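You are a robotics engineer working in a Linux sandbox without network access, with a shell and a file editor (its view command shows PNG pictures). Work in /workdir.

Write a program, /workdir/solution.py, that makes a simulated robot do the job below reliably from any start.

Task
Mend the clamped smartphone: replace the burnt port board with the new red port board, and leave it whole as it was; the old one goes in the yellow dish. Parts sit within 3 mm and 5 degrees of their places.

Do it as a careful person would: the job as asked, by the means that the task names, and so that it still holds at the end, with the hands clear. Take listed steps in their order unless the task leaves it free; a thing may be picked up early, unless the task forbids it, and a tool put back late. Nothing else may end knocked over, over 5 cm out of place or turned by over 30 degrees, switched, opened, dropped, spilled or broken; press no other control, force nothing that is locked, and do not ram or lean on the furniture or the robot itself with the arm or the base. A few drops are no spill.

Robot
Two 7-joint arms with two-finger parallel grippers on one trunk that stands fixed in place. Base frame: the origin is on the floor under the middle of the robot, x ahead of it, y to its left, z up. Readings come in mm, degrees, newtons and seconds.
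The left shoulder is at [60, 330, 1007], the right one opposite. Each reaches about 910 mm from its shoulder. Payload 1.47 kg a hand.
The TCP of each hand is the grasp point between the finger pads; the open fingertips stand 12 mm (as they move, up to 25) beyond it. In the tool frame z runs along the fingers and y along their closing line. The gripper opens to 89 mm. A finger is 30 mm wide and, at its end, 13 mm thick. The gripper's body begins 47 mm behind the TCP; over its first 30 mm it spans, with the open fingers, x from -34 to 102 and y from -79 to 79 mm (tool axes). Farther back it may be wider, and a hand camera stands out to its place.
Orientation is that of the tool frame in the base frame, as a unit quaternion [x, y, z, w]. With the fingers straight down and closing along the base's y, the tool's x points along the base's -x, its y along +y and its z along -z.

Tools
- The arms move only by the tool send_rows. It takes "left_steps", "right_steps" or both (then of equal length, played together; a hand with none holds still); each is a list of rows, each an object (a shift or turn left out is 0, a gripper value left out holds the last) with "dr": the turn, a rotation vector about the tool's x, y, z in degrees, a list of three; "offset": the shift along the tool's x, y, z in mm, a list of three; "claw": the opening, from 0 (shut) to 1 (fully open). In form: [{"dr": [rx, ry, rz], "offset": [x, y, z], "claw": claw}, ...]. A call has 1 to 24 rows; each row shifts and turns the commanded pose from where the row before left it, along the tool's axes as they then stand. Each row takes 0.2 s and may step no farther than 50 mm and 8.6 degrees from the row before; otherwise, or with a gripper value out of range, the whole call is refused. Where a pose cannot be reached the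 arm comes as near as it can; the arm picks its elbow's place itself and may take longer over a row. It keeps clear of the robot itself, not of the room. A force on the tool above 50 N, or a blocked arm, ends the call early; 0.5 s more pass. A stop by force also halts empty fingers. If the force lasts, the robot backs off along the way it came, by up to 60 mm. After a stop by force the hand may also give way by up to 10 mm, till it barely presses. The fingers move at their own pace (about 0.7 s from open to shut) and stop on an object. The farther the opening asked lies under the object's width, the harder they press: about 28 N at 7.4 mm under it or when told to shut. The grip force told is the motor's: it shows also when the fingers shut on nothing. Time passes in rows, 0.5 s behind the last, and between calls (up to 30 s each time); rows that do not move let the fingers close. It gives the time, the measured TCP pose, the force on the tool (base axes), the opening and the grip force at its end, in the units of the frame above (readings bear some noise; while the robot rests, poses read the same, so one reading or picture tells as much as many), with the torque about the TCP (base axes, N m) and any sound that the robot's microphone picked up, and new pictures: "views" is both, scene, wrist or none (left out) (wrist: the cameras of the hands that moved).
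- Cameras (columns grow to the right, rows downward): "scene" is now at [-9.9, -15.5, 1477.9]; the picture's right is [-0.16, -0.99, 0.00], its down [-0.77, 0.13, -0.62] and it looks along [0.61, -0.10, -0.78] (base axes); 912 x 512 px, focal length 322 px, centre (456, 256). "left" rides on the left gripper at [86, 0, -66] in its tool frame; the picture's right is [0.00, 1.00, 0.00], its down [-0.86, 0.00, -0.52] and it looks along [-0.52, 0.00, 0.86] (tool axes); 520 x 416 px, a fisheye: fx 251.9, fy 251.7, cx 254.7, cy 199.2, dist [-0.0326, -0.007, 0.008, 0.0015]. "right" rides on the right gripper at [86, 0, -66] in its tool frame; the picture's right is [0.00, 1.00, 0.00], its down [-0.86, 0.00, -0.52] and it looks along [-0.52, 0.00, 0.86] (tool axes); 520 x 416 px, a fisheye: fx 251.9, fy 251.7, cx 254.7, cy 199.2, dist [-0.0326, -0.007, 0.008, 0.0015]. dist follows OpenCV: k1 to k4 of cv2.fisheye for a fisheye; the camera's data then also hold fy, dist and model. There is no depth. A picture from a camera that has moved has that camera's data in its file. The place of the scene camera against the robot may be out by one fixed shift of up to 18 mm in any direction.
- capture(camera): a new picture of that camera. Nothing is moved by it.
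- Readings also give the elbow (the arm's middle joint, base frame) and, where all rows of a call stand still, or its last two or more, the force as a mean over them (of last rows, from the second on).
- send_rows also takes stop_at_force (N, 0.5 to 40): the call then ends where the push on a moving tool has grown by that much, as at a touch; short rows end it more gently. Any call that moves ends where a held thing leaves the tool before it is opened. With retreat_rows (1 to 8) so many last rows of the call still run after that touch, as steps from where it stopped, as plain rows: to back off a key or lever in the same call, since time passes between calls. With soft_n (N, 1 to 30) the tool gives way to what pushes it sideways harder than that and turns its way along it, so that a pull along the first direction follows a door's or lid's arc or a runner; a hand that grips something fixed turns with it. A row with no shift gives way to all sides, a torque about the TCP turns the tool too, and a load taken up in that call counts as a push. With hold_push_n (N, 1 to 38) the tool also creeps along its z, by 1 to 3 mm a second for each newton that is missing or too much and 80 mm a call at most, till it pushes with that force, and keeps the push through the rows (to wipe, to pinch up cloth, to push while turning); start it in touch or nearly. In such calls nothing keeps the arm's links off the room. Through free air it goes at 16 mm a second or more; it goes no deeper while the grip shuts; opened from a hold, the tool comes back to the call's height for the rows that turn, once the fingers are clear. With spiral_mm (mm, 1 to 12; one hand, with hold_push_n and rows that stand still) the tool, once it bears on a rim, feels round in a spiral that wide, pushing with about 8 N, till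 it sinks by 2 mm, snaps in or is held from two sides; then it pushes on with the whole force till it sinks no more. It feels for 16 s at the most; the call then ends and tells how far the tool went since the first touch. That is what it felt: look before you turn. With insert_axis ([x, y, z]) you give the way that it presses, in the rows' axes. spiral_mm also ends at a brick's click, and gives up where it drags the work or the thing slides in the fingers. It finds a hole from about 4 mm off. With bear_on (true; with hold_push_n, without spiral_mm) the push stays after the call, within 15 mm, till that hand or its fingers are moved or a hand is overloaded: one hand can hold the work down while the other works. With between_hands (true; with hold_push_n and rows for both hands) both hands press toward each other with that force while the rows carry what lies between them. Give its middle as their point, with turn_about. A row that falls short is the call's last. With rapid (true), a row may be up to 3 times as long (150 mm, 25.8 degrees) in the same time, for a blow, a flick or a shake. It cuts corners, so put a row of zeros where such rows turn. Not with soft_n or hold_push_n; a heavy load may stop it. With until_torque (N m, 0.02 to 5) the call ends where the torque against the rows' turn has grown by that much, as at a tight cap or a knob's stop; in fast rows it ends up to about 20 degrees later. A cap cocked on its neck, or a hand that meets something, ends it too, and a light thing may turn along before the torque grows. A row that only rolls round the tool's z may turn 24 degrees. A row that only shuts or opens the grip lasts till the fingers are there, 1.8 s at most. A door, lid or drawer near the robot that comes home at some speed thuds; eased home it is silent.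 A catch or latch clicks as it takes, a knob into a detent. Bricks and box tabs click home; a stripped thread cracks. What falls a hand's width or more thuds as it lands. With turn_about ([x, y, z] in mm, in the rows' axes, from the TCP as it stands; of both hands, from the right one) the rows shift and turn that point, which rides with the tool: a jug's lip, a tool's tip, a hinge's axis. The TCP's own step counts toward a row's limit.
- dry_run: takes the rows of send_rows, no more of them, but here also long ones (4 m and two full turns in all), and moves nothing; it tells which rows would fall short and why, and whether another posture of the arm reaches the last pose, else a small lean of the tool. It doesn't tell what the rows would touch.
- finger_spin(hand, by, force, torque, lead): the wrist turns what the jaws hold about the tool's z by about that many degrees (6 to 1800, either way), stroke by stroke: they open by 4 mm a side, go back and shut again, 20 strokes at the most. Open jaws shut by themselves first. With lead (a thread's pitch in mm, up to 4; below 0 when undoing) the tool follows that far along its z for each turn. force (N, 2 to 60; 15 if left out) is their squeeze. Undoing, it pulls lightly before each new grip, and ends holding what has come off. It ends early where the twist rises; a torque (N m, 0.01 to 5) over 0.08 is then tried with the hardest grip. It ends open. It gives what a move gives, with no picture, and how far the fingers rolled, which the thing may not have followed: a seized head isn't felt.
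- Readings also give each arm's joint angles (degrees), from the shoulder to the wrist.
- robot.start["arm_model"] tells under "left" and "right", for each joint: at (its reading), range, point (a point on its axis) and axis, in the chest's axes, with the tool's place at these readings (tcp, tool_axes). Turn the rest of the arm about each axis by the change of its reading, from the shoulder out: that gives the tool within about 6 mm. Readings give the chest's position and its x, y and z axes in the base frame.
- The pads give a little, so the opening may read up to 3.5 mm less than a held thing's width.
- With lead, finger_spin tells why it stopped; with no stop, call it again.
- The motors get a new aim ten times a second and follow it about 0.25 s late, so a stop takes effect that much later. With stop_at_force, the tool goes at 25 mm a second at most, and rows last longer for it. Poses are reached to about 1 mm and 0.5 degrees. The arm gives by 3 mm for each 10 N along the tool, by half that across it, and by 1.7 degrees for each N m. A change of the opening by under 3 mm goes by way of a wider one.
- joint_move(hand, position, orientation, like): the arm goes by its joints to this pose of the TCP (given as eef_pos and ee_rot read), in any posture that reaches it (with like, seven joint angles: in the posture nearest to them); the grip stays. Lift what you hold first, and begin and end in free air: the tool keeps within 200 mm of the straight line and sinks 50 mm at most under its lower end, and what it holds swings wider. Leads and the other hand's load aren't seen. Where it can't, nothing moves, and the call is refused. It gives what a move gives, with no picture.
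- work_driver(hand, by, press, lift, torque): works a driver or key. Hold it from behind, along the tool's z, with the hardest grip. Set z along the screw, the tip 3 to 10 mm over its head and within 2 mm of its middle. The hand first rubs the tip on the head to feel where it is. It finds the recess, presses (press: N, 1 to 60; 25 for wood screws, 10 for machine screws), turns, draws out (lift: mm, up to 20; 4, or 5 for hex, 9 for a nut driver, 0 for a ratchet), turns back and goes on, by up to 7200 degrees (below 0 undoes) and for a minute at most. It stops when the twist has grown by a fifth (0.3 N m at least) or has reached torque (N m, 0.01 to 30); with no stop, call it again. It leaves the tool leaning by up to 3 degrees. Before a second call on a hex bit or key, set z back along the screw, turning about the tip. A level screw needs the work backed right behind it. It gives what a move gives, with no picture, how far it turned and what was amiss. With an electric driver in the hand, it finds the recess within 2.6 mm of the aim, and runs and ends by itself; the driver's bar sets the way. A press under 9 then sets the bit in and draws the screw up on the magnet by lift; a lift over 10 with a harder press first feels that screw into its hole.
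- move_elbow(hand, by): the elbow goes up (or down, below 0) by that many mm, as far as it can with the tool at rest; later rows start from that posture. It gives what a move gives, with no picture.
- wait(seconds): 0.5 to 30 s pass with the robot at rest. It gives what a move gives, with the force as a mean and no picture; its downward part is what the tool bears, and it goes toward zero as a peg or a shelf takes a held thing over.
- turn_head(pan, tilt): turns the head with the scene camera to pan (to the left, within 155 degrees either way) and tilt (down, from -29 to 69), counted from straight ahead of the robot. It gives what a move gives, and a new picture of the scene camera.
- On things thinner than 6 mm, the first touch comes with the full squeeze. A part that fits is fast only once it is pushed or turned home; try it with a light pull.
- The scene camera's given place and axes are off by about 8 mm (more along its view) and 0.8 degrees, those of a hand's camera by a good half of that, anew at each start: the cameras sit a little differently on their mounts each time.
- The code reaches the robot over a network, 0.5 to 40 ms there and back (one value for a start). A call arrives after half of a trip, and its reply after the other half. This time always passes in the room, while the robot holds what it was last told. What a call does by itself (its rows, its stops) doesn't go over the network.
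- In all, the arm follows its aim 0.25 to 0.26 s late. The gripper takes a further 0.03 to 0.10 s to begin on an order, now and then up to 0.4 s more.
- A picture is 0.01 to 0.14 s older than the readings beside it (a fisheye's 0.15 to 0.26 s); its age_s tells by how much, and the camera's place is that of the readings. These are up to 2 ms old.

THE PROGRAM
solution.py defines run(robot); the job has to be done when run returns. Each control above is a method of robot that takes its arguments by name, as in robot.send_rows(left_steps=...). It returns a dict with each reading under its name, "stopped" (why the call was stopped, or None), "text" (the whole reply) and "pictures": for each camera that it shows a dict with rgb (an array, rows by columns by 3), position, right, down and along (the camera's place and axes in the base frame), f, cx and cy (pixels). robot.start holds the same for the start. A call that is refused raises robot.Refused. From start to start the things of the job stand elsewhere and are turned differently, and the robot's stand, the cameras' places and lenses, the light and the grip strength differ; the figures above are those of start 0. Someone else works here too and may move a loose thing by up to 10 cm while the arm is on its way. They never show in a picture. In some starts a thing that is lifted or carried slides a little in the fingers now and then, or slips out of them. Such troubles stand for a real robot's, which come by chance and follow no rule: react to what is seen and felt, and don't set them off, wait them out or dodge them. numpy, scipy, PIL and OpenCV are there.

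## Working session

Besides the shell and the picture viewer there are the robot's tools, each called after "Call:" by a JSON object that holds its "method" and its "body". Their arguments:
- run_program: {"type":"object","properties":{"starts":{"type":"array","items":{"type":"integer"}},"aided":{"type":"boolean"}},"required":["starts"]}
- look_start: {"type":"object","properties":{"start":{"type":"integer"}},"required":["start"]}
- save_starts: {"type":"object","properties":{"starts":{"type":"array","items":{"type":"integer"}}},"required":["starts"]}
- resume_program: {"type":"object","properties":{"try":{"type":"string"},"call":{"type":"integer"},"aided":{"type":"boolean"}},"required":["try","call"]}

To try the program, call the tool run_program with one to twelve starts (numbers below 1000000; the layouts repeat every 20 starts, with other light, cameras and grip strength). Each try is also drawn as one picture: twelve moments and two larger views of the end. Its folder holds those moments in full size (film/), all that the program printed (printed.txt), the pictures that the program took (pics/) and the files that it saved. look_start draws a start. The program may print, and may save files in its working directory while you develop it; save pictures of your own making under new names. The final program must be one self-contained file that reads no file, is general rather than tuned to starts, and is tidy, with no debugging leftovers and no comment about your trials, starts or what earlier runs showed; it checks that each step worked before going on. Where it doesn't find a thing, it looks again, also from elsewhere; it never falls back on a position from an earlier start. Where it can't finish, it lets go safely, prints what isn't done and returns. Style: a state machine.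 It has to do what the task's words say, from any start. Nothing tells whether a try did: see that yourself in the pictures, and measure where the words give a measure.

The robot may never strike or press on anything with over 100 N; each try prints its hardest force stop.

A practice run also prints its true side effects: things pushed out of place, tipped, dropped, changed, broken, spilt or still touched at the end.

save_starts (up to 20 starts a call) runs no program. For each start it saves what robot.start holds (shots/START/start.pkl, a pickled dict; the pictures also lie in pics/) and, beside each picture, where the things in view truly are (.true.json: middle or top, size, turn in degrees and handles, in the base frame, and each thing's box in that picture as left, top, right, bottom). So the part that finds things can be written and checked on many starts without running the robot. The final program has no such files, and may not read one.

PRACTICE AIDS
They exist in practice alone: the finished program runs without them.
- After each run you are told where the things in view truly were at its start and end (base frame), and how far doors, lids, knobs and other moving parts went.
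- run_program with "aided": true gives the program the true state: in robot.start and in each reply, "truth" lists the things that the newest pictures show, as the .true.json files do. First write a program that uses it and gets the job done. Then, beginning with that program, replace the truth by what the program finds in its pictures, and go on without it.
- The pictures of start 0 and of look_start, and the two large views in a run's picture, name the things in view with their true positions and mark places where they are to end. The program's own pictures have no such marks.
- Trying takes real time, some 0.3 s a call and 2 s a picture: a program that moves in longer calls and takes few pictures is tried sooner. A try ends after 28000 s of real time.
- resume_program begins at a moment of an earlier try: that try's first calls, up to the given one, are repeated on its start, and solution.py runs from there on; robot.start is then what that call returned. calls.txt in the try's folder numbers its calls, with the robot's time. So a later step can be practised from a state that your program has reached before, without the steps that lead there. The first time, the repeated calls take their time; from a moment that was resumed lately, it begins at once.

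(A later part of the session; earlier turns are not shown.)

```bash
cd /workdir; cat src/60_job.py
```

```text
# ---------------------------------------------------------------- the job

RIGHT_HAND_ASIDE = np.array([300.0, -380.0, 1100.0])
PINCH_AXES, PINCH_POSTURE = [[0, 0, 1], [-1, 0, 0], [0, -1, 0]], [20, 25, 10, 130, -50, -45, -75]
LEAST_OVERHANG = 10.5
MOST_TRIES = 30


class State(Enum):
    SURVEY = auto()
    FIND = auto()
    DRAG = auto()
    GRIP = auto()
    RESCUE = auto()
    TURN_OVER = auto()
    PARK = auto()
    DISCARD = auto()
    INSERT = auto()
    PRESS = auto()
    NEXT = auto()
    RETIRE = auto()
    END = auto()


class Lost(Exception):
    """The held part has left the fingers."""


class Mender:
    """The state machine.  Each step brings one part to one goal: FIND sees where the part is, GRIP
    takes it, PARK, DISCARD or INSERT puts it down, and FIND checks the outcome.  PRESS makes an
    inserted part fast.  RESCUE takes a part that lies askew, DRAG frees one that is hemmed in,
    and TURN_OVER rights one that has fallen on its face."""

    def __init__(self, robot):
        self.covers = [
            Part("back shell", SHELL, (0.0, SHELL_HEIGHT), (60, 126, 8.1), 60.0, 1.6, leeway=1.5, entry=10.0),
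            Part("aerial frame", AERIAL, (41.1, DECK_HEIGHT), (53, 35, 6.1), 53.0, 1.4),
            Part("battery", BATTERY, (-7.0, DECK_HEIGHT), (46, 72, 5.0), 46.0, 1.3),
            Part("speaker", SPEAKER, (-48.3, DECK_HEIGHT), (53, 21, 4.8), 53.0, 1.2)]
        self.old, self.new = (
            Part(name, face, (-49.0, DECK_HEIGHT), (46, 17, 3.2), 16.5, -1.5, heading=0.0, hold_x=-5.0, is_board=True)
            for name, face in (("burnt port board", OLD_BOARD), ("red port board", NEW_BOARD)))
        self.build_order = [self.new, *self.covers[::-1]]
        self.steps = [*((part, State.PARK) for part in self.covers), (self.old, State.DISCARD),
                      *((part, State.INSERT) for part in self.build_order)]
        self.robot, self.hand, self.helper = robot, Hand(robot, "left"), Hand(robot, "right")
        self.bench = Bench([*self.covers, self.old, self.new])
        self.scout = Scout(self.hand, self.bench)
        self.hold = self.widths = None
        self.grips = 0
        self.chance = np.random.default_rng(0)

    def run(self):
        handlers = {State.SURVEY: self.survey, State.FIND: self.find, State.DRAG: self.drag,
                    State.GRIP: self.grip, State.RESCUE: self.rescue, State.TURN_OVER: self.turn_over,
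                    State.PARK: self.park, State.DISCARD: self.discard, State.INSERT: self.insert,
                    State.PRESS: self.press, State.NEXT: self.next_step, State.RETIRE: self.retire}
        state = State.SURVEY
        while state is not State.END:
            try:
                state = handlers[state]()
            except Lost:
                state = self.recover()
            except (Stuck, self.robot.Refused) as trouble:
                print(f"Giving up: {trouble}")
                state = State.END if state is State.RETIRE else State.RETIRE
        for part, goal in self.steps:
            print(f"Not done: {goal.name.lower()} the {part.name}.")
        if not self.steps:
            print("The phone is mended and the burnt board lies in the dish.")

    @property
    def part(self):
        return self.steps[0][0]

    @property
    def goal(self):
        return self.steps[0][1]

    @property
    def empty_seats(self):
        return sum(goal is State.INSERT for _, goal in self.steps)

    def plan_check(self):
        """Before the part goes in, put it aside and make sure of the parts that were fitted before it."""
        fitted = self.build_order[:self.build_order.index(self.part)]
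        self.steps[:0] = [(self.part, State.PARK), *((part, State.PRESS) for part in fitted[1:] or fitted)]

    # ------------------------------------------------------------ states

    def survey(self):
        """Find and measure the phone, the free bench beside it and the spare board."""
        self.helper.move(Pose(RIGHT_HAND_ASIDE, self.helper.aim.R))
        self.scout.search_phone()
        self.scout.measure_phone()
        self.scout.map_bench()
        for part in (*self.covers, self.old):
            part.pose = part.seat = self.bench.phone @ Pose([0, *part.home])
        self.scout.locate(self.new)
        self.bench.note_rest(self.new.pose)
        return State.FIND

    def find(self):
        """See where the part is, and choose what is left to do with it."""
        part, bench = self.part, self.bench
        part.tries += 1
        if part.tries > MOST_TRIES:
            raise Stuck(f"too many tries with the {part.name}")
        if self.goal is State.INSERT and self.hand.open_catches > self.empty_seats:
            self.plan_check()
        if self.goal is State.DISCARD:
            bench.dish = self.scout.search_dish()
        if self.grips == 2:
            for other in self.covers:
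                if other is not part and not bench.is_on_phone(other.pose):
                    self.scout.locate(other)
        self.scout.locate(part)
        if part is self.new and part.is_untouched:
            bench.note_rest(part.pose)
        can_grip, is_seated = bench.can_grip(part), part.is_face_up and part.pose.is_near(part.seat, 5.0, 8.0)
        if self.goal is State.PARK and can_grip and part.spot is not None and part.pose.is_near(part.spot, 8.0, 6.0):
            return State.NEXT
        if self.goal is State.DISCARD and bench.is_in_dish(part.pose):
            return State.NEXT
        if self.goal in (State.INSERT, State.PRESS) and is_seated and part.pose.is_near(part.seat, 1.5, 2.5):
            return State.PRESS
        if is_seated or (can_grip and self.grips < 2):
            return State.GRIP
        return State.RESCUE if self.grips < 5 else State.DRAG

    def drag(self):
        """Slide the part under the shut fingertips to where it lies flat and free."""
        part, hand, bench = self.part, self.hand, self.bench
        way, touch = bench.way_out(part), bench.touch_point(part)
        highest = part.corners(part.pose)[:, 2].max() + part.size[2]
        above = pointing_down([*touch[:2], highest + 5.0 + tip_reach(0)], bench.phone.yaw - 90)
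        if self.scout.travel(within_reach(above), opening=0.0) and hand.feel(-50 * UP, pace=1.5):
            hand.drag(way)
            hand.shift(12 * UP, pace=6.0)
            part.pose = part.pose.levelled().shifted(way).at_height(bench.height)
        self.grips, part.is_untouched = 0, False
        return State.FIND

    def grip(self):
        """Take the part and lift it."""
        part, hand = self.part, self.hand
        self.grips += 1
        on_ribs = part.is_board and self.bench.is_on_phone(part.pose)
        above = within_reach(part.grip(part.pose)).shifted((part.size[2] + 6.0 - part.tip_height) * UP)
        if not self.scout.travel(above, opening=part.width + (3.5 if on_ribs else 7.0)):
            return State.FIND

        seen = fit([hand.look()], part.shape, part.pose)
        if seen.support < 0.6:
            return State.FIND
        part.pose = seen.pose
        if part.is_untouched and seen.pose.is_near(self.bench.phone @ Pose([0, *part.home]), 1.5, 2.0):
            part.seat = seen.pose
        part.is_untouched, self.new.seat = False, self.old.seat
        target = within_reach(part.grip(part.pose))
        if not (self.lower_to_board(target) if part.is_board else self.lower_beside(target)):
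            return State.FIND

        height = part.pose.inverse().apply(hand.tips)[2]
        hand.set_opening(part.width - (np.interp(height, [-1.0, 0.3], [4.0, 1.5]) if part.is_board else 10.0))
        self.hold = hand.pose.inverse() @ part.pose
        self.widths = part.width + np.array([-1, 1]) * (1.2 + 0.05 * part.width)
        self.carry(hand.aim.shifted((part.entry + 1.0) * UP), pace=2.0)
        self.grips = 0
        if self.goal in (State.INSERT, State.PRESS):
            return State.INSERT if self.is_held_well() else State.PARK
        return self.goal

    def rescue(self):
        """Take the part the way that the things round it allow, and lift it out from among them."""
        part, hand, bench = self.part, self.hand, self.bench

        def suits_turning(tool):
            must_turn = not part.is_face_up and self.goal is not State.DISCARD
            return must_turn and part.overhang(tool.inverse() @ part.pose) > LEAST_OVERHANG

        grip = max(bench.grips(part), key=lambda grip: (
            grip.merit * (1.5 if suits_turning(grip.tool) else 1.0) * self.chance.uniform(1 - 0.15 * self.grips, 1)))
        self.grips += 1
        if grip.merit < 0.3:
            return State.DRAG
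        inward = grip.tool.R[:, 2]
        if not self.scout.travel(grip.tool.shifted(-18.0 * inward), opening=grip.width + 6.0):
            return State.FIND
        if hand.feel(grip.tool.p + 2.5 * inward - hand.aim.p, force=1.5, pace=1.5):
            hand.shift(0.7 * inward)
        if (grip.tool.p - hand.pose.p) @ inward > 3.0:
            return State.FIND

        hand.set_opening(grip.width - 3.0 if part.is_board else 0.7 * grip.width - 2.0)
        part.is_untouched, self.hold = False, hand.pose.inverse() @ part.pose
        self.widths = 0.7 * grip.width, 1.05 * grip.width + 1.5
        self.check_hold()
        lowest = self.lowest_point(hand.pose)
        if hand.feel((max(bench.height + CARRY_HEIGHT - lowest, 2.0)) * UP, force=20.0, pace=3.0):
            raise Lost
        self.check_hold()
        if suits_turning(grip.tool):
            return State.TURN_OVER
        upright = pointing_down(hand.aim.p, hand.aim.yaw)
        self.hold = upright.inverse() @ (upright @ self.hold).levelled().at_height(self.lowest_point(upright))
        return State.DISCARD if self.goal is State.DISCARD else State.PARK

    def turn_over(self):
        """The right hand pinches the free end of the part and rolls it face up; the left takes it back."""
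        part, hand, helper = self.part, self.hand, self.helper
        place = Pose.flat(*self.bench.phone.apply([-125.0, 30.0, 90.0]), 70.0).nudged([0, 0, 0, 0, 25.0, 0])
        tool, width = place @ pointing_down([0, 0, tip_reach(0)], 0.0), hand.opening
        gap = FINGER_HALF_WIDTH + max(part.overhang(self.hold) - 12.0, 2.0)
        pinch = tool @ Pose([-gap - tip_reach(0), 0, self.hold.apply([0, 0, part.size[2] / 2])[2]], PINCH_AXES)
        self.carry_over((tool @ self.hold).levelled())
        self.carry(tool)
        aside, posture, back = helper.aim, helper.joints, -pinch.R[:, 2]
        helper.swing(pinch.shifted(120.0 * back + 60.0 * UP), PINCH_POSTURE)
        try:
            helper.move(pinch.shifted(60.0 * back), pinch.shifted(20.0 * back), opening=part.size[2] + 16.0, pace=20.0)
            if helper.feel(pinch.p - helper.aim.p, pace=2.0):
                return State.PARK
            helper.set_opening(part.size[2] - 2.5)
            hand.read(helper.reply)
            self.check_hold()
            hand.set_opening(width + 10.0)
            hand.move(tool.nudged([0, 0, -45.0, 0, 0, 0]), pace=10.0)
            helper.move(*(pinch.nudged([0, 0, 0, 0, 0, roll]) for roll in (90.0, 180.0)))
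            hand.move(tool.nudged([0, 0, 3.0, 0, 0, 0]), pace=5.0, stop_at_force=2.5)
            hand.set_opening(width - 3.0)
            self.check_hold()
            helper.set_opening(part.size[2] + 16.0)
            part.shape = part.face
            return State.PARK
        finally:
            helper.shift(120.0 * back, opening=part.size[2] + 16.0, pace=15.0)
            helper.shift(60.0 * UP)
            helper.swing(aside, posture)

    def park(self):
        """Lay the part on a free spot of the bench."""
        part, blocked = self.part, []
        while len(blocked) < 3:
            part.spot = self.bench.free_spot(part, self.hold.inverse().yaw, blocked)
            self.carry_over(part.spot.shifted(16 * UP))
            self.hand.feel(-22 * UP, pace=2.0)
            self.check_hold()
            if (self.hand.pose @ self.hold).p[2] < self.bench.height + 4.0:
                break
            blocked.append(part.spot)
        self.let_go()
        self.grips = 0
        return State.FIND

    def discard(self):
        """Lay the burnt board on the floor of the dish."""
        part, hand, bench = self.part, self.hand, self.bench
        for _ in range(3):
            outward = np.degrees(np.arctan2(*(bench.dish.p - SHOULDER)[1::-1])) - self.hold.inverse().yaw
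            if not self.carry_over(Pose.flat(*bench.dish.p, outward).shifted(CARRY_HEIGHT * UP), CARRY_HEIGHT):
                break
            view = hand.look()
            dish = self.scout.sight_dish(view, bench.dish.p, 130.0)
            if dish is not None and not dish.is_near(bench.dish, 6.0):
                bench.dish = dish
            elif colour_miss(view, DISH, bench.dish) < COLOUR_TOLERANCE:
                self.check_hold()
                hand.feel(-(CARRY_HEIGHT + 5) * UP, force=1.5, pace=2.0)
                self.let_go()
                part.pose = part.pose.levelled().at_height(bench.height + DISH_FLOOR)
                return State.FIND
        return State.PARK

    def insert(self):
        """Touch the part down on its seat, again and again round the measured place, until it goes in."""
        part, hand = self.part, self.hand
        self.carry_over(part.seat.shifted((part.entry + 7.0) * UP))
        for radius in (0.0, 0.0, 0.5, 0.5, 1.0):
            if not (self.measure_hold() and self.is_held_well()):
                return State.PARK
            for turn in range(0, 360, 90):
                target = part.seat.shifted(radius * turned(turn * UP)[:, 0]) @ self.hold.inverse()
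                self.carry(target.shifted((part.entry + 1.0) * UP), pace=3.0)
                hand.last_sound = None
                hand.feel(-(part.entry + 5.0) * UP)
                self.check_hold()
                miss = part.seat.change_to(hand.pose @ self.hold)
                if part.is_board:
                    arrived = np.abs(miss[:2]).max() < 0.4 and miss[2] < 4.0
                else:
                    arrived = radius > 0 and miss[2] < 0.7
                if arrived or (hand.last_sound == "snap" and miss[2] < 2.5):
                    self.let_go()
                    return State.FIND
            self.carry(target.shifted((part.entry + 7.0) * UP), pace=3.0)
        self.plan_check()
        return State.PARK

    def press(self):
        """Push the part home with the shut fingertips; it has to snap and to lie as deep as it should."""
        part, hand = self.part, self.hand
        for force, along in ((3.0, 0.0), (7.0, 0.0), (7.0, 0.2), (7.0, -0.2), (12.0, 0.0)):
            place = np.multiply(part.size[:2], np.argmax(part.size[:2]) == np.arange(2)) * along
            above = part.seat @ pointing_down([*place, part.size[2] + 5.0 + tip_reach(0)], part.heading)
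            self.scout.travel(above, opening=0.0)
            hand.feel(-12 * UP, force=force)
            proud = hand.tips[2] - part.seat.p[2] - part.size[2]
            hand.shift(6 * UP, pace=3.0)
            if proud < 0.8 and (hand.last_sound == "snap" or (self.goal is State.PRESS and force > 3.0)):
                return State.NEXT
        return State.GRIP

    def next_step(self):
        """Go on, unless the catches that were heard tell that another part has come loose."""
        if self.goal is State.INSERT and self.hand.open_catches >= self.empty_seats:
            self.plan_check()
        elif self.steps.pop(0)[1] is not State.INSERT and self.goal is State.INSERT:
            self.hand.open_catches = self.empty_seats
        self.grips, self.hand.last_sound = 0, None
        return State.FIND if self.steps else State.RETIRE

    def retire(self):
        """Put down whatever is still held, and take the hand clear."""
        if self.hold is not None:
            self.hand.feel(-80 * UP, pace=3.0)
            self.let_go()
        if self.bench.phone is not None:
            self.hand.move(self.hand.aim.at_height(self.scout.station.p[2]))
            self.scout.travel(self.scout.station, opening=FULL_OPENING)
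        return State.END

    def recover(self):
        """Set down whatever may still hang in the fingers, and look for the part below the hand."""
        part, bench = self.part, self.bench
        print(f"The {part.name} left the fingers.")
        if self.hand.squeeze > 1.2:
            self.hand.feel(-60 * UP, pace=3.0)
        self.let_go()
        part.pose = part.pose.at_height(bench.height + part.home[1] * bench.is_on_phone(part.pose))
        return State.FIND

    # ------------------------------------------------------------ taking, holding and letting go

    def lower_beside(self, target):
        """Bring the open fingers down on both sides of the part.  False if they landed on something."""
        hand = self.hand
        hand.move(target.shifted(3.0 * UP), pace=1.5, stop_at_force=2.5)
        if not hand.reply["stopped"] and not hand.feel(target.p - hand.aim.p, force=2.5):
            hand.settle(target, 1.0, 0.25)
        return (hand.pose.p - target.p)[2] < 1.0

    def lower_to_board(self, target):
        """A board is thin: take the fingertips past its edges, or else rest them on what it lies in."""
        hand, part = self.hand, self.part
        for _ in range(5):
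            hand.move(target.shifted(7.0 * UP - 0.3 * part.pose.R[:, 1]), pace=3.0, stop_at_force=2.5)
            if not hand.feel(-7.5 * UP, force=1.5):
                hand.settle(target, 0.7, 0.5)
                return True
            if part.pose.inverse().apply(hand.tips)[2] < 1.8:
                hand.shift(-1.0 * UP)
                return True
        return False

    def check_hold(self):
        if self.hand.squeeze < 1.2 or not self.widths[0] < self.hand.opening < self.widths[1]:
            raise Lost

    def lowest_point(self, tool):
        """The height of the lowest point of the fingers and the held part, with the tool at this pose."""
        fingers = tool.apply(fingertips(self.hand.opening) + tip_reach(self.hand.opening) * UP)
        return np.r_[fingers, self.part.corners(tool @ self.hold)][:, 2].min()

    def carry(self, *poses, pace=20.0):
        self.hand.move(*poses, pace=pace)
        self.check_hold()

    def carry_over(self, pose, depth=0.0):
        """Bring the held part to the pose, just over everything on the bench, with the reach to go
        that much deeper.  False if the hand did not get there."""
        hand, height = self.hand, self.bench.height + CARRY_HEIGHT
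        route = self.bench.route(self.part, hand.aim @ self.hold, pose, self.new.pose)
        for stage in [*(stage.at_height(height) for stage in route), pose]:
            tool = within_reach(stage.shifted(-depth * UP) @ self.hold.inverse()).shifted(depth * UP)
            self.carry(*hand.way_to(tool, tool.p[2] + height - stage.p[2]))
        return hand.is_at(tool)

    def let_go(self):
        """Open the fingers a little, note where the part should be, and draw back."""
        hand, part = self.hand, self.part
        part.pose, self.hold = hand.pose @ self.hold, None
        hand.set_opening(max(self.widths[1], hand.opening + 2.0) + 2.0)
        hand.shift(12 * UP, pace=6.0)

    def measure_hold(self):
        """See how the part sits in the fingers now.  False if it has sunk or tipped in them."""
        view, shape = self.hand.look(), self.part.shape
        self.check_hold()
        expected = self.hand.pose @ self.hold
        seen = fit([view], shape, expected)
        self.hold = self.hand.pose.inverse() @ seen.pose
        sunk = seen.pose.p[2] - fit([view], shape, seen.pose, LIFTED).pose.p[2]
        return seen.support > 0.6 and (self.part.is_board or sunk < 1.6)

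    def is_held_well(self):
        """Whether the hand can take the part into its seat the way it holds it."""
        part = self.part
        miss = part.grip(self.hold).change_to(Pose([0, 0, 0]))
        return (part.is_board or -0.7 < miss[2] < part.leeway) and np.linalg.norm(miss[3:5]) < 4.0


def run(robot):
    Mender(robot).run()
```

```bash
cd /workdir; cat src/10_head.py src/20_shapes.py src/30_vision.py
```

```text
"""Replace the burnt port board of the clamped smartphone with the red one.

The left hand takes off the back shell, the aerial frame, the battery and the
speaker, parks them beside the clamp, swaps the boards and builds the phone up
again.  Every part is measured in its seat before it is taken out, and is
brought back to that measure.  Lengths are in mm, angles in degrees, forces in N.
"""
import re
from dataclasses import dataclass, replace
from enum import Enum, auto
from itertools import product

import cv2
import numpy as np
from scipy.ndimage import gaussian_filter1d
from scipy.optimize import least_squares
from scipy.spatial.transform import Rotation

UP = np.array([0.0, 0.0, 1.0])


# ---------------------------------------------------------------- geometry

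def turned(degrees):
    """Rotation matrix of a rotation vector in degrees."""
    return Rotation.from_rotvec(np.radians(degrees)).as_matrix()


def wrap(degrees):
    return (degrees + 180.0) % 360.0 - 180.0


def grid(width, length):
    """Points that cover a level rectangle round the origin."""
    x, y = np.meshgrid(*(np.linspace(-side / 2, side / 2, int(side / 6) + 2) for side in (width, length)))
    return np.stack([x.ravel(), y.ravel(), np.zeros(x.size)], axis=-1)


class Pose:
    """A rigid placement: position p and axes R."""

    def __init__(self, p, R=None):
        self.p = np.array(p, float)
        self.R = np.eye(3) if R is None else np.array(R, float)

    @staticmethod
    def flat(x, y, z, yaw=0.0):
        return Pose([x, y, z], turned(yaw * UP))

    def __matmul__(self, other):
        return Pose(self.p + self.R @ other.p, self.R @ other.R)

    def inverse(self):
        return Pose(-self.R.T @ self.p, self.R.T)

    def apply(self, points):
        return np.asarray(points) @ self.R.T + self.p

    def shifted(self, by):
        return Pose(self.p + by, self.R)

    def at_height(self, z):
        return Pose([self.p[0], self.p[1], z], self.R)

    def nudged(self, change):
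        """Shifted and turned by six numbers along its own axes."""
        return self @ Pose(change[:3], turned(change[3:6]))

    def change_to(self, other):
        """The six numbers that nudge this pose onto the other."""
        step = self.inverse() @ other
        return np.r_[step.p, np.degrees(Rotation.from_matrix(step.R).as_rotvec())]

    def is_near(self, other, distance, angle=360.0):
        """Whether the two poses agree as seen from above."""
        return np.hypot(*(self.p - other.p)[:2]) < distance and abs(wrap(self.yaw - other.yaw)) < angle

    def levelled(self):
        return Pose.flat(*self.p, self.yaw)

    @property
    def yaw(self):
        return float(np.degrees(np.arctan2(self.R[1, 0], self.R[0, 0])))

    @property
    def tilt(self):
        return float(np.degrees(np.arccos(np.clip(abs(self.R[2, 2]), 0.0, 1.0))))


# ---------------------------------------------------------------- how the things look

@dataclass
class Patch:
    """A rounded rectangle of one colour, z above the foot of its thing.

    `beside` is the colour round it (None: whatever lies behind).  A patch with
    a `foot` has a wall down to that height.  A `line` is drawn as an outline.
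    `trust` weighs its edges in a fit; with 0 it only serves to spot the thing.
    """
    x: float
    y: float
    z: float
    width: float
    length: float
    radius: float
    colour: tuple
    beside: tuple = None
    foot: float = None
    line: bool = False
    trust: float = 1.0

    def distance(self, x, y):
        """Signed distance from the border, negative inside."""
        dx = np.abs(x - self.x) - self.width / 2 + self.radius
        dy = np.abs(y - self.y) - self.length / 2 + self.radius
        return (np.hypot(np.maximum(dx, 0), np.maximum(dy, 0))
                + np.minimum(np.maximum(dx, dy), 0) - self.radius)

    def border(self):
        """Points along the border and their outward normals."""
        spacing = np.clip((self.width + self.length) / 24, 1.0, 4.0)
        half = np.array([self.width, self.length]) / 2
        points, normals = [], []
        for side in range(4):
            normal = np.round(turned(90 * side * UP)[:2, 0])
            along = np.array([-normal[1], normal[0]])
            run = np.abs(along) @ half - max(self.radius, 1.0)
            count = int(2 * run / spacing + 0.5)
            for s in (np.arange(count) + 0.5) / max(count, 1) * 2 - 1:
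                points.append(normal * half + along * run * s)
                normals.append(normal)
            count = int(self.radius * np.pi / 2 / spacing + 0.5) if self.radius > 1.5 else 0
            for a in (np.arange(count) + 0.5) / max(count, 1) * np.pi / 2:
                radial = normal * np.cos(a) + along * np.sin(a)
                points.append((normal + along) * (half - self.radius) + radial * self.radius)
                normals.append(radial)
        return np.array(points) + [self.x, self.y], np.array(normals)


class Shape:
    """A thing seen from above: patches, the later ones lying over the earlier."""

    def __init__(self, *patches):
        self.patches = patches
        rows = []
        for index, patch in enumerate(patches):
            if not patch.trust:
                continue
            step = np.zeros(3)
            if patch.beside is not None:
                step = np.subtract(patch.beside, patch.colour).astype(float)
                step /= np.linalg.norm(step)
            foot = patch.z if patch.foot is None else patch.foot
            covers = [other for other in patches[index + 1:] if other.z > patch.z and not other.line]
            for point, normal in zip(*patch.border()):
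                if all(cover.distance(*point) > 1.0 for cover in covers):
                    rows.append([*point, patch.z, *normal, 0, *step, foot, patch.line, patch.trust, index])
        rows = np.array(rows)
        self.points, self.normals, self.steps = rows[:, 0:3], rows[:, 3:6], rows[:, 6:9]
        self.feet, self.lines, self.trust, self.owner = rows[:, 9], rows[:, 10] > 0, rows[:, 11], rows[:, 12]
        self.top = float(np.average(self.points[:, 2], weights=self.trust))
        self.radius = max(np.hypot(abs(p.x) + p.width / 2, abs(p.y) + p.length / 2) for p in patches)

    def paint(self, yaw, grain, margin):
        """A top view on the bench, turned by yaw, and the mask of the thing with a margin."""
        ticks = np.arange(-int((self.radius + margin) / grain) - 1, int((self.radius + margin) / grain) + 2) * grain
        grid = np.stack([*np.meshgrid(ticks, ticks), np.zeros((len(ticks),) * 2)], -1) @ turned(yaw * UP)
        picture = np.full(grid.shape, BENCH, np.float32)
        mask = np.zeros(grid.shape[:2], bool)
        for patch in self.patches:
            distance = patch.distance(grid[..., 0], grid[..., 1])
            mask |= distance < margin
            share = np.clip(0.5 - (np.abs(distance) - 0.5 if patch.line else distance) / grain, 0, 1)[..., None]
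            picture += (share * (np.array(patch.colour) - picture)).astype(np.float32)
        return picture, mask


BENCH = (120, 120, 120)
GREEN, TEAL, RED, OLIVE = (45, 140, 70), (52, 130, 135), (150, 52, 44), (70, 77, 54)
BLACK, CHARCOAL, SLATE, STEEL = (40, 40, 42), (62, 64, 66), (82, 88, 96), (185, 190, 192)
GOLD, FOIL, MINT, YELLOW = (200, 165, 90), (190, 195, 195), (55, 160, 92), (200, 175, 65)

CLAMP = Shape(
    Patch(0, 0, 8.5, 96.0, 172.0, 6.0, GREEN, (140, 110, 125), foot=0.0, trust=0.5),
    *(Patch(x, y, 10.85, 6.8, 6.8, 3.4, STEEL, GREEN) for x in (-39.1, 39.1) for y in (-77.1, 77.1)))
SHELL = Shape(
    Patch(0, 0, 8.1, 59.6, 125.2, 8.0, TEAL, foot=0.0, trust=0.7),
    Patch(-15.1, 45.0, 8.5, 15.1, 24.5, 7.0, BLACK, TEAL),
    Patch(-15.1, 38.5, 9.0, 3.6, 3.6, 1.8, (215, 210, 170), BLACK))
AERIAL = Shape(
    Patch(0, 0, 5.7, 53.2, 34.5, 3.0, SLATE, foot=0.0, trust=0.2),
    Patch(-15.1, 8.0, 5.7, 10.8, 11.0, 0.0, BLACK, trust=0.0),
    Patch(8.95, 0, 6.15, 26.3, 21.9, 3.0, GOLD, SLATE, line=True),
    Patch(8.95, 0, 6.15, 18.5, 13.9, 3.0, GOLD, SLATE, line=True))
BATTERY = Shape(
    Patch(0, 0, 4.9, 45.6, 57.8, 1.6, FOIL, BLACK),
    Patch(-11.0, 17.5, 4.9, 15.0, 4.5, 0.0, BENCH, trust=0.0),
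    Patch(10.5, -22.0, 4.9, 14.0, 4.5, 0.0, BENCH, trust=0.0),
    Patch(0, -30.7, 5.4, 16.0, 9.6, 0.0, MINT))
SPEAKER = Shape(
    Patch(0, 0, 4.5, 53.0, 21.3, 3.0, CHARCOAL, foot=0.0, trust=0.2),
    Patch(-13.4, -0.1, 4.95, 18.8, 12.0, 2.0, (150, 152, 152), CHARCOAL),
    Patch(12.9, -4.65, 5.05, 20.4, 4.75, 0.0, GOLD, CHARCOAL))
DISH = Shape(
    Patch(0, 0, 22.0, 100.0, 85.0, 8.0, YELLOW, (150, 150, 170), foot=0.0),
    Patch(0, 0, 4.0, 90.0, 74.0, 6.0, YELLOW, trust=0.0))


def port_board(colour, socket):
    return Shape(
        Patch(0, 0, 1.0, 46.0, 17.0, 1.0, colour, trust=0.0),
        Patch(0, -5.0, 3.2, 8.0, 6.5, 0.0, socket, trust=0.0),
        Patch(0.3, 5.3, 2.0, 9.0, 3.0, 0.0, BLACK, trust=0.0),
        Patch(-14.55, 0, 3.25, 8.15, 13.1, 0.0, STEEL, colour),
        Patch(15.05, -2.0, 3.15, 9.0, 9.0, 4.5, STEEL, colour))


def bridge(width, length, height, colour):
    """A plate with a leg at each end, lying on its face."""
    return Shape(Patch(0, 0, 1.5, width, length, 1.5, colour, foot=0.5),
                 *(Patch(x, 0, height, 1.0, length - 3.0, 0.0, colour, foot=0.5, trust=0.2)
                   for x in (0.5 - width / 2, width / 2 - 0.5)))


NEW_BOARD, OLD_BOARD = port_board(RED, STEEL), port_board(OLIVE, BLACK)
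UNDERSIDES = {SHELL: Shape(Patch(0, 0, 8.5, 57.6, 123.0, 7.0, TEAL, foot=7.0)),
              AERIAL: bridge(53.0, 34.4, 5.6, SLATE), SPEAKER: bridge(52.8, 20.5, 4.5, CHARCOAL),
              BATTERY: Shape(Patch(0, 0, 5.4, 45.6, 57.8, 1.6, FOIL, foot=0.5)),
              NEW_BOARD: Shape(Patch(0, 0, 3.2, 46.0, 17.0, 1.0, RED, foot=2.2)),
              OLD_BOARD: Shape(Patch(0, 0, 3.2, 46.0, 17.0, 1.0, OLIVE, foot=2.2))}
SHELL_HEIGHT, DECK_HEIGHT = 22.6, 23.4
CLOSED_PHONE = Shape(*CLAMP.patches, *(
    replace(patch, z=patch.z + SHELL_HEIGHT, foot=None if patch.foot is None else SHELL_HEIGHT - 1.0)
    for patch in SHELL.patches))


# ---------------------------------------------------------------- seeing

FINGER_HALF_WIDTH, FINGER_THICKNESS = 15.0, 13.0
CAMERA_ON_TOOL = Pose([86.0, 0.0, -66.0], turned([0.0, -31.23, 0.0]) @ turned(90 * UP))
FLAT, LIFTED, FREE = (0, 1, 5), (0, 1, 2, 5), (0, 1, 2, 3, 4, 5)


def tip_reach(opening):
    """How far the fingertips stand beyond the TCP at this opening."""
    return float(np.interp(opening, [0, 10, 20, 30, 40, 50, 60, 70, 80, 89],
                           [24.7, 25.2, 25.3, 25.1, 24.3, 23.0, 21.3, 18.9, 15.8, 12.3]))


class View:
    """A picture with its camera.  `mount` corrects the camera's given place."""

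    def __init__(self, picture, opening=None, mount=np.zeros(6)):
        self.data = picture
        self.rgb = picture["rgb"].astype(np.float32)
        axes = np.array([picture["right"], picture["down"], picture["along"]]).T
        self.given = Pose(picture["position"], Rotation.from_matrix(axes).as_matrix())
        self.tool = self.given @ CAMERA_ON_TOOL.inverse()
        self.opening = opening
        self.camera = self.given.nudged(mount)
        brightest = self.rgb.max(axis=-1)
        dull = self.rgb[(np.ptp(self.rgb, axis=-1) < 0.35 * (brightest + 1)) & (brightest > 50)]
        self.balance = (np.array(BENCH) / np.median(dull, axis=0)).astype(np.float32)

    def project(self, points, camera=None):
        camera = camera or self.camera
        local = (points - camera.p) @ camera.R
        data = self.data
        if data.get("model") == "fisheye":
            radius = np.maximum(np.hypot(local[..., 0], local[..., 1]), 1e-9)
            angle = np.arctan2(radius, local[..., 2])
            scale = angle * np.polyval([*data["dist"][::-1], 1.0], angle ** 2) / radius
        else:
            scale = 1 / np.maximum(local[..., 2], 1e-3)
        return local[..., :2] * scale[..., None] * [data["f"], data.get("fy", data["f"])] + [data["cx"], data["cy"]]

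    def sees(self, points):
        """Whether the points lie in the picture and not behind the hand."""
        pixels = self.project(points)
        rows, columns = self.rgb.shape[:2]
        seen = np.all((pixels > 4) & (pixels < [columns - 5, rows - 5]), axis=-1)
        if self.opening is None:
            return seen
        seen &= (np.linalg.norm(pixels - [self.data["cx"], self.data["cy"]], axis=-1) < 0.49 * columns)
        seen &= pixels[..., 1] < 0.82 * rows
        eye = self.tool.inverse().apply(self.camera.p)
        ray = self.tool.inverse().apply(points) - eye
        for x in (FINGER_HALF_WIDTH, 0.0, -FINGER_HALF_WIDTH):
            share = (x - eye[0]) / np.minimum(ray[..., 0], -1e-6)
            aside = np.abs(eye[1] + share * ray[..., 1]) - self.opening / 2
            above = tip_reach(self.opening) + 1.5 - eye[2] - share * ray[..., 2]
            seen &= ~((share < 1.02) & (above > 0) & (aside > -1.5) & (aside < FINGER_THICKNESS + 0.6 * above))
        return seen

    def colours(self, points):
        """The colours at a grid of points, scaled so that the bench is mid grey."""
        pixels = self.project(points).astype(np.float32)
        return cv2.remap(self.rgb, pixels[..., 0], pixels[..., 1], cv2.INTER_CUBIC).clip(0) * self.balance

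    def top_view(self, centre, half, grain):
        """The level plane round centre as seen from straight above."""
        ticks = np.arange(-int(half / grain), int(half / grain) + 1) * grain
        points = np.stack([*np.meshgrid(ticks, ticks), np.zeros((len(ticks),) * 2)], -1) + centre
        picture, seen = self.colours(points), self.sees(points)
        picture[~seen] = BENCH
        return picture, seen, points


@dataclass
class Edges:
    """Border points of a shape, and where one view shows them."""
    view: View
    points: np.ndarray
    pixels: np.ndarray
    across: np.ndarray
    trust: np.ndarray
    owner: np.ndarray
    sought: float

    def misses(self, pose, camera=None):
        """How many pixels each point lies beside its edge if the thing has this pose."""
        return np.sum((self.view.project(pose.apply(self.points), camera) - self.pixels) * self.across, axis=1)


def find_edges(view, shape, pose, reach):
    """Look for each border point of the shape along its normal, up to reach away."""
    points, normals = shape.points.copy(), shape.normals @ pose.R.T
    wall_shows = np.sum((view.camera.p - pose.apply(points)) * normals, axis=1) > 0
    points[wall_shows, 2] = shape.feet[wall_shows]
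    world = pose.apply(points)
    seen = view.sees(world)
    if not seen.any():
        return Edges(view, points[:0], np.zeros((0, 2)), np.zeros((0, 2)), np.zeros(0), np.zeros(0), 0.0)
    points, world, normals = points[seen], world[seen], normals[seen]
    steps, lines, trust = shape.steps[seen], shape.lines[seen], shape.trust[seen]

    pixels = view.project(world)
    along = view.project(world + 0.1 * np.cross(pose.R[:, 2], normals)) - pixels
    along /= np.linalg.norm(along, axis=1, keepdims=True)
    across = along[:, ::-1] * [1, -1]
    per_mm = np.sum((view.project(world + 0.1 * normals) - pixels) * across, axis=1) * 10
    across *= np.sign(per_mm)[:, None]
    span = np.maximum(reach * np.abs(per_mm), 1.5)
    offsets = np.arange(-np.ceil(span.max()) - 3, np.ceil(span.max()) + 3.1, 0.25)
    profile = 0
    for slide in (-1.0, 0.0, 1.0):
        at = ((pixels + slide * along)[:, None] + offsets[:, None] * across[:, None]).astype(np.float32)
        profile = profile + cv2.remap(view.rgb, at[..., 0], at[..., 1], cv2.INTER_CUBIC) / 3

    slope = gaussian_filter1d(profile, 2.5, axis=1, order=1) * 4
    ridge = gaussian_filter1d(profile, 3.5, axis=1, order=2) * 16
    response = np.where(steps.any(axis=1)[:, None], np.einsum("nkc,nc->nk", slope, steps), np.linalg.norm(slope, axis=2))
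    response = np.where(lines[:, None], np.einsum("nkc,nc->nk", ridge, steps), response)
    response /= profile.mean(axis=(1, 2))[:, None] + 20
    peak = (response > np.roll(response, 1, 1)) & (response >= np.roll(response, -1, 1))
    nearness = 1 - 0.6 * (offsets / span[:, None]) ** 2
    merit = np.where(peak & (np.abs(offsets) <= span[:, None]), response * nearness, 0)
    best = np.clip(merit.argmax(axis=1), 1, len(offsets) - 2)
    before, top, after = (response[np.arange(len(best)), best + k] for k in (-1, 0, 1))
    found = (merit.max(axis=1) > 0) & (top > 0.035)
    offset = offsets[best] + 0.125 * (before - after) / np.minimum(before - 2 * top + after, -1e-9)
    return Edges(view, points[found], (pixels + offset[:, None] * across)[found], across[found],
                 trust[found], shape.owner[seen][found], float(trust.sum()))


@dataclass
class Fit:
    """A pose, the share of the sought edges that agree with it, and the share that was in view."""
    pose: Pose
    support: float
    in_view: float


def fit(views, shape, pose, free=FLAT, reaches=(3.0, 2.0, 1.2, 0.8)):
    """Move the pose, in the free ones of its six directions, until the shape lies on the pictures' edges."""
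    def moved(values):
        change = np.zeros(6)
        change[list(free)] = values
        return pose.nudged(change)

    for reach in reaches:
        sets = [find_edges(view, shape, pose, reach) for view in views]
        if sum(len(edges.points) for edges in sets) < 12:
            return Fit(pose, 0.0, 0.0)
        trust = np.concatenate([edges.trust for edges in sets])
        weights, values = trust, np.zeros(len(free))

        def misses(values):
            return np.concatenate([edges.misses(moved(values)) for edges in sets])

        miss = misses(values)
        slopes = np.stack([(misses(0.01 * unit) - miss) / 0.01 for unit in np.eye(len(free))], axis=1)
        for scale in np.geomspace(2 * reach, 0.4 * reach, 6):
            weights = trust / (1 + ((miss + slopes @ values) / scale) ** 2)
            normal = slopes.T @ (weights[:, None] * slopes) + 0.02 * np.eye(len(free))
            values = -np.linalg.solve(normal, slopes.T @ (weights * miss))
        miss = misses(values)
        pose = moved(values)
    sought = sum(edges.sought for edges in sets)
    return Fit(pose, float(trust[np.abs(miss) < 0.7].sum() / sought), sought / shape.trust.sum() / len(views))
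```

```bash
cd /workdir; cat src/35_spot.py src/50_hand.py
```

```text
def hue(colours):
    """Colours without their brightness."""
    level = np.log(np.asarray(colours) + 25.0)
    return level - level.mean(axis=-1, keepdims=True)


def vivid(picture):
    """A picture on a scale where hue counts twice as much as brightness."""
    return (np.log(picture + 25.0) + hue(picture)).astype(np.float32)


def spot(view, shape, centre, half, grain, yaws=range(0, 360, 10), count=8):
    """The likeliest (score, pose) of a thing that stands within half of centre, by its colours."""
    margin = 1.5 * grain
    picture, _, points = view.top_view(centre + shape.top * UP, half + shape.radius + margin + 2 * grain, grain)
    picture = vivid(picture)
    level, power = picture.sum(-1), (picture ** 2).sum(-1)
    best, best_yaw = -1.0, 0.0
    for yaw in yaws:
        pattern, mask = shape.paint(yaw, grain, margin)
        pattern = vivid(pattern)
        pattern = (pattern - pattern[mask].mean()) * mask[..., None]
        area = mask.astype(np.float32)
        variance = (cv2.matchTemplate(power, area, cv2.TM_CCORR)
                    - cv2.matchTemplate(level, area, cv2.TM_CCORR) ** 2 / (3 * area.sum()))
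        score = 2 * cv2.matchTemplate(picture, pattern, cv2.TM_CCORR) / (variance + (pattern ** 2).sum())
        best_yaw = np.where(score > best, yaw, best_yaw)
        best = np.maximum(score, best)
    border = (len(picture) - len(best)) // 2
    peaks = np.argwhere(best == cv2.dilate(best, np.ones((5, 5), np.uint8)))
    peaks = sorted(map(tuple, peaks), key=lambda peak: -best[peak])[:count]
    return [(float(best[r, c]), Pose.flat(*points[r + border, c + border, :2], centre[2], best_yaw[r, c]))
            for r, c in peaks]


def leaned(view, shape, pose, lean):
    """The pose with that lean from level in which the thing looks most like it does in the given pose."""
    eye, points = view.camera.p, pose.apply(shape.points * [1, 1, 0] + shape.top * UP)
    plane = Pose(points.mean(axis=0), pose.levelled().R @ turned([*lean, 0.0]))
    rays = points - eye
    on_plane = plane.inverse().apply(eye + rays * ((plane.p - eye) @ plane.R[:, 2] / (rays @ plane.R[:, 2]))[:, None])
    middle = shape.points[:, :2].mean(axis=0)
    model, shown = (shape.points[:, :2] - middle) @ [1, 1j], on_plane[:, :2] @ [1, 1j]
    factor = np.vdot(model, shown) / np.vdot(model, model)
    place = eye + (plane.apply(on_plane.mean(axis=0)) - eye) / abs(factor)
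    return Pose(place, plane.R @ turned(np.degrees(np.angle(factor)) * UP)) @ Pose([*-middle, -shape.top])


def fit_leaning(views, shape, pose):
    """A fit in all six directions; a poor one is tried again from poses that lean this way and that."""
    reaches = np.geomspace(max(shape.radius / 6, 4.0), 1.0, 5)
    best = fit(views, shape, pose, FREE, (3, 2, 1))
    for angle, ways in ((15.0, range(0, 360, 90)), (30.0, range(0, 360, 90)), (30.0, range(45, 360, 90))):
        for start in [leaned(views[0], shape, best.pose, angle * turned(way * UP)[:2, 0]) for way in ways]:
            if not 0.25 < best.support < 0.85:
                return best
            seen = fit(views[:1], shape, start, FREE, reaches)
            if len(views) > 1:
                seen = fit(views, shape, seen.pose, FREE, reaches)
            best = max(best, seen, key=lambda seen: seen.support)
    return best


def colour_miss(view, shape, pose):
    """How far the worst of the shape's patches is from its colour, if the thing has this pose."""
    worst = 0.0
    for index, patch in enumerate(shape.patches):
        x, y = np.meshgrid(patch.x + np.linspace(-0.4, 0.4, 9) * patch.width,
                           patch.y + np.linspace(-0.35, 0.35, 9) * patch.length)
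        points = pose.apply(np.stack([x, y, np.full_like(x, patch.z)], -1))
        shown = view.sees(points)
        for other in shape.patches[index + 1:]:
            shown &= other.distance(x, y) > 1.0
        if not patch.line and patch.width * patch.length > 60 and shown.sum() > 10:
            misses = np.linalg.norm(hue(view.colours(points)) - hue(patch.colour), axis=-1)
            worst = max(worst, float(np.median(misses[shown])))
    return worst


def calibrate(views, poses, height):
    """The hand camera's mount and the phone's pose that explain all views of the closed phone.

    `poses` are the phone's rough poses as each view shows it, `height` is the bench's.
    Also gives the share of edges that agree.
    """
    mount = np.zeros(6)
    phone = Pose.flat(*np.mean([pose.p[:2] for pose in poses], axis=0), height, poses[0].yaw)
    for reach in (1.5, 1.5, 1.0):
        sets = [find_edges(view, CLOSED_PHONE, pose, reach) for view, pose in zip(views, poses)]
        trust = np.concatenate([edges.trust for edges in sets])

        def placed(values):
            return phone.nudged([*values[6:8], 0, 0, 0, values[8]])

        def misses(values):
            return np.concatenate([edges.misses(placed(values), edges.view.given.nudged(values[:6])) for edges in sets])

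        values = np.r_[mount, np.zeros(3)]
        for loss in ("soft_l1", "cauchy"):
            values = least_squares(lambda v: np.r_[misses(v) * np.sqrt(trust), v[:3] / 20, v[3:6] / 2],
                                   values, loss=loss, f_scale=0.4).x
        support = trust[np.abs(misses(values)) < 1.0].sum() / sum(edges.sought for edges in sets)
        mount, phone = values[:6], placed(values)
        poses = [phone] * len(views)
        for view in views:
            view.camera = view.given.nudged(mount)
    return mount, phone, float(support)


# ---------------------------------------------------------------- moving

FULL_OPENING = 89.0
FINGERS_DOWN = Pose([0, 0, 0], turned([180.0, 0, 0]))
SHOULDER = np.array([60.0, 330.0, 1007.0])
WRIST_BEHIND, WRIST_INWARD, WRIST_REACH = 247.0, 76.0, 622.0
EASY_POSTURE, EASY_HEADING, EASY_REACH = [60, 20, -35, 100, 15, 75, -115], 225.0, 560.0


def pointing_down(point, heading):
    """The tool at the point with its fingers down and its x along the heading."""
    return Pose.flat(*point, heading) @ FINGERS_DOWN


def within_reach(pose):
    """The pose, leaned outward about the fingertips as far as the left arm needs to get there."""
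    outward = (pose.p - SHOULDER) * [1, 1, 0]
    outward /= np.linalg.norm(outward)
    tips = pose.apply([0, 0, 25.0])
    for angle in range(0, 56):
        lean = turned(angle * np.cross(outward, UP))
        leaned = Pose(tips + lean @ (pose.p - tips), lean @ pose.R)
        wrist = leaned.apply([0, 0, -WRIST_BEHIND]) - WRIST_INWARD * lean @ outward
        if np.linalg.norm(wrist - SHOULDER) <= WRIST_REACH:
            break
    return leaned


def sag(pose):
    """How far the lean of the tool lowers the corners of the open fingers."""
    return np.abs(pose.R[2, :2]) @ [FINGER_HALF_WIDTH, 50.0]


def between(start, end, pace):
    """Poses along the straight way to end, at most pace mm and 8 degrees apart."""
    turn = start.change_to(end)[3:]
    count = int(np.ceil(max(np.linalg.norm(end.p - start.p) / pace, np.linalg.norm(turn) / 8.0, 1.0)))
    return [Pose(start.p + (end.p - start.p) * k / count, start.R @ turned(turn * k / count))
            for k in range(1, count + 1)]


class Hand:
    """One arm with its gripper and camera.  `aim` is the commanded pose, `pose` the measured one."""

    def __init__(self, robot, side):
        self.robot, self.side = robot, side
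        self.mount = np.zeros(6)
        self.last_sound, self.open_catches, self.may_unfold = None, 0, True
        self.read(robot.start)
        self.aim, self.free_moves = self.pose, 1

    def read(self, reply):
        def value(name):
            return reply[f"{self.side}_{name}"]

        self.reply = reply
        self.pose = Pose(value("eef_pos"), Rotation.from_quat(value("ee_rot")).as_matrix())
        self.force, self.joints = np.array(value("ft_force")), value("joint angles")
        self.opening, self.squeeze = value("grip_width"), value("grasp_force")
        for line in reply["text"].splitlines():
            for sound in re.findall(r"\b(?:pop|snap)\b", line) if line.startswith("heard") else []:
                self.last_sound = sound
                self.open_catches += 1 if sound == "pop" else -1

    def send(self, rows, **options):
        self.read(self.robot.send_rows(**{f"{self.side}_steps": rows}, **options))

    @property
    def tips(self):
        return self.pose.apply([0, 0, tip_reach(self.opening)])

    def move(self, *poses, opening=None, pace=40.0, **options):
        """Go through the poses.  False if the arm was stopped on the way."""
        rows, aims = [], [self.aim]
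        for pose in poses:
            for station in between(aims[-1], pose, pace):
                change = np.round(aims[-1].change_to(station), 1)
                rows.append({"offset": change[:3].tolist(), "dr": change[3:].tolist()})
                aims.append(aims[-1].nudged(change))
        if opening is not None:
            rows[0]["claw"] = min(opening / FULL_OPENING, 1.0)
        for first in range(0, len(rows), 24):
            self.send(rows[first:first + 24], **options)
            if self.reply["stopped"]:
                nearest = min(aims, key=lambda aim: np.linalg.norm(aim.change_to(self.pose)))
                slight = np.linalg.norm(nearest.change_to(self.pose)[3:]) < 1.0
                self.aim, self.free_moves = Pose(self.pose.p, nearest.R if slight else self.pose.R), 0
                return False
        self.aim = aims[-1]
        if np.linalg.norm(self.force) < 2.5:
            self.follow(np.linalg.norm(aims[-1].p - aims[0].p) > 2.0)
        return True

    def follow(self, moved):
        """No reading tells the commanded pose: keep it close to the measured ones."""
        miss = self.aim.change_to(self.pose)
        if np.linalg.norm(miss[:3]) > 6.0 or np.linalg.norm(miss[3:]) > 2.0:
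            self.aim, self.free_moves = self.pose, 1
        elif moved:
            self.free_moves += 1
            self.aim = self.aim.nudged(max(1.0 / self.free_moves, 0.15) * miss)

    def is_at(self, pose):
        return np.linalg.norm(self.pose.p - pose.p) < 6.0

    def shift(self, by, **options):
        return self.move(self.aim.shifted(by), **options)

    def feel(self, by, force=2.0, pace=1.0):
        """Shift slowly until the hand meets something.  False if it met nothing."""
        return not self.shift(by, pace=pace, stop_at_force=force)

    def drag(self, by, force=3.0):
        """Shift while bearing down on what lies under the fingertips."""
        self.shift(by, pace=2.0, hold_push_n=force)
        self.aim, self.free_moves = Pose(self.pose.p, self.aim.R), 0

    def settle(self, pose, sideways, height):
        """Correct the aim until the arm rests within these tolerances of the pose, or bears on something."""
        for _ in range(12):
            miss = pose.p - self.pose.p
            if (np.hypot(*miss[:2]) <= sideways and abs(miss[2]) <= height) or self.force[2] > 2.5:
                return
            self.shift(0.7 * miss)

    def set_opening(self, opening):
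        self.send([{"claw": min(opening / FULL_OPENING, 1.0)}])

    def way_to(self, pose, height):
        """Poses that lead up to the height, across and down to the pose, turning the way the wrist allows."""
        start, end = self.aim.at_height(max(self.aim.p[2], height)), pose.at_height(max(pose.p[2], height))
        roll = start.change_to(end)[5]
        limits = self.reply.get(f"{self.side} joints allow a turn about the tool's z of", [180, -180])
        if not min(limits) <= roll <= max(limits):
            roll -= 360 * np.sign(roll)
        halfway = Pose((start.p + end.p) / 2, start.R @ turned(roll / 2 * UP))
        way = [start, *([halfway] if abs(roll) > 150 else []), end, pose]
        return [b for a, b in zip([self.aim, *way], way) if np.linalg.norm(a.change_to(b)) > 0.2] or [pose]

    @property
    def is_twisted(self):
        return not 20.0 < self.joints[0] < 120.0

    def swing(self, pose, posture):
        """Go through free air to the pose, with the joints as near to that posture as they can be."""
        try:
            self.read(self.robot.joint_move(hand=self.side, position=pose.p.tolist(), like=posture,
                                            orientation=Rotation.from_matrix(pose.R).as_quat().tolist()))
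            self.aim, self.free_moves = self.pose, 1
        except self.robot.Refused:
            self.move(pose)

    def unfold(self, pose):
        """Go to a pose in free air, and there into a posture from which the whole bench is in reach."""
        self.move(*self.way_to(pose, pose.p[2]))
        self.swing(pose, EASY_POSTURE)

    def look(self):
        """A picture of the hand's camera, taken at rest."""
        self.send([{}, {}], views="wrist")
        return View(self.reply["pictures"][self.side], self.opening, self.mount)
```

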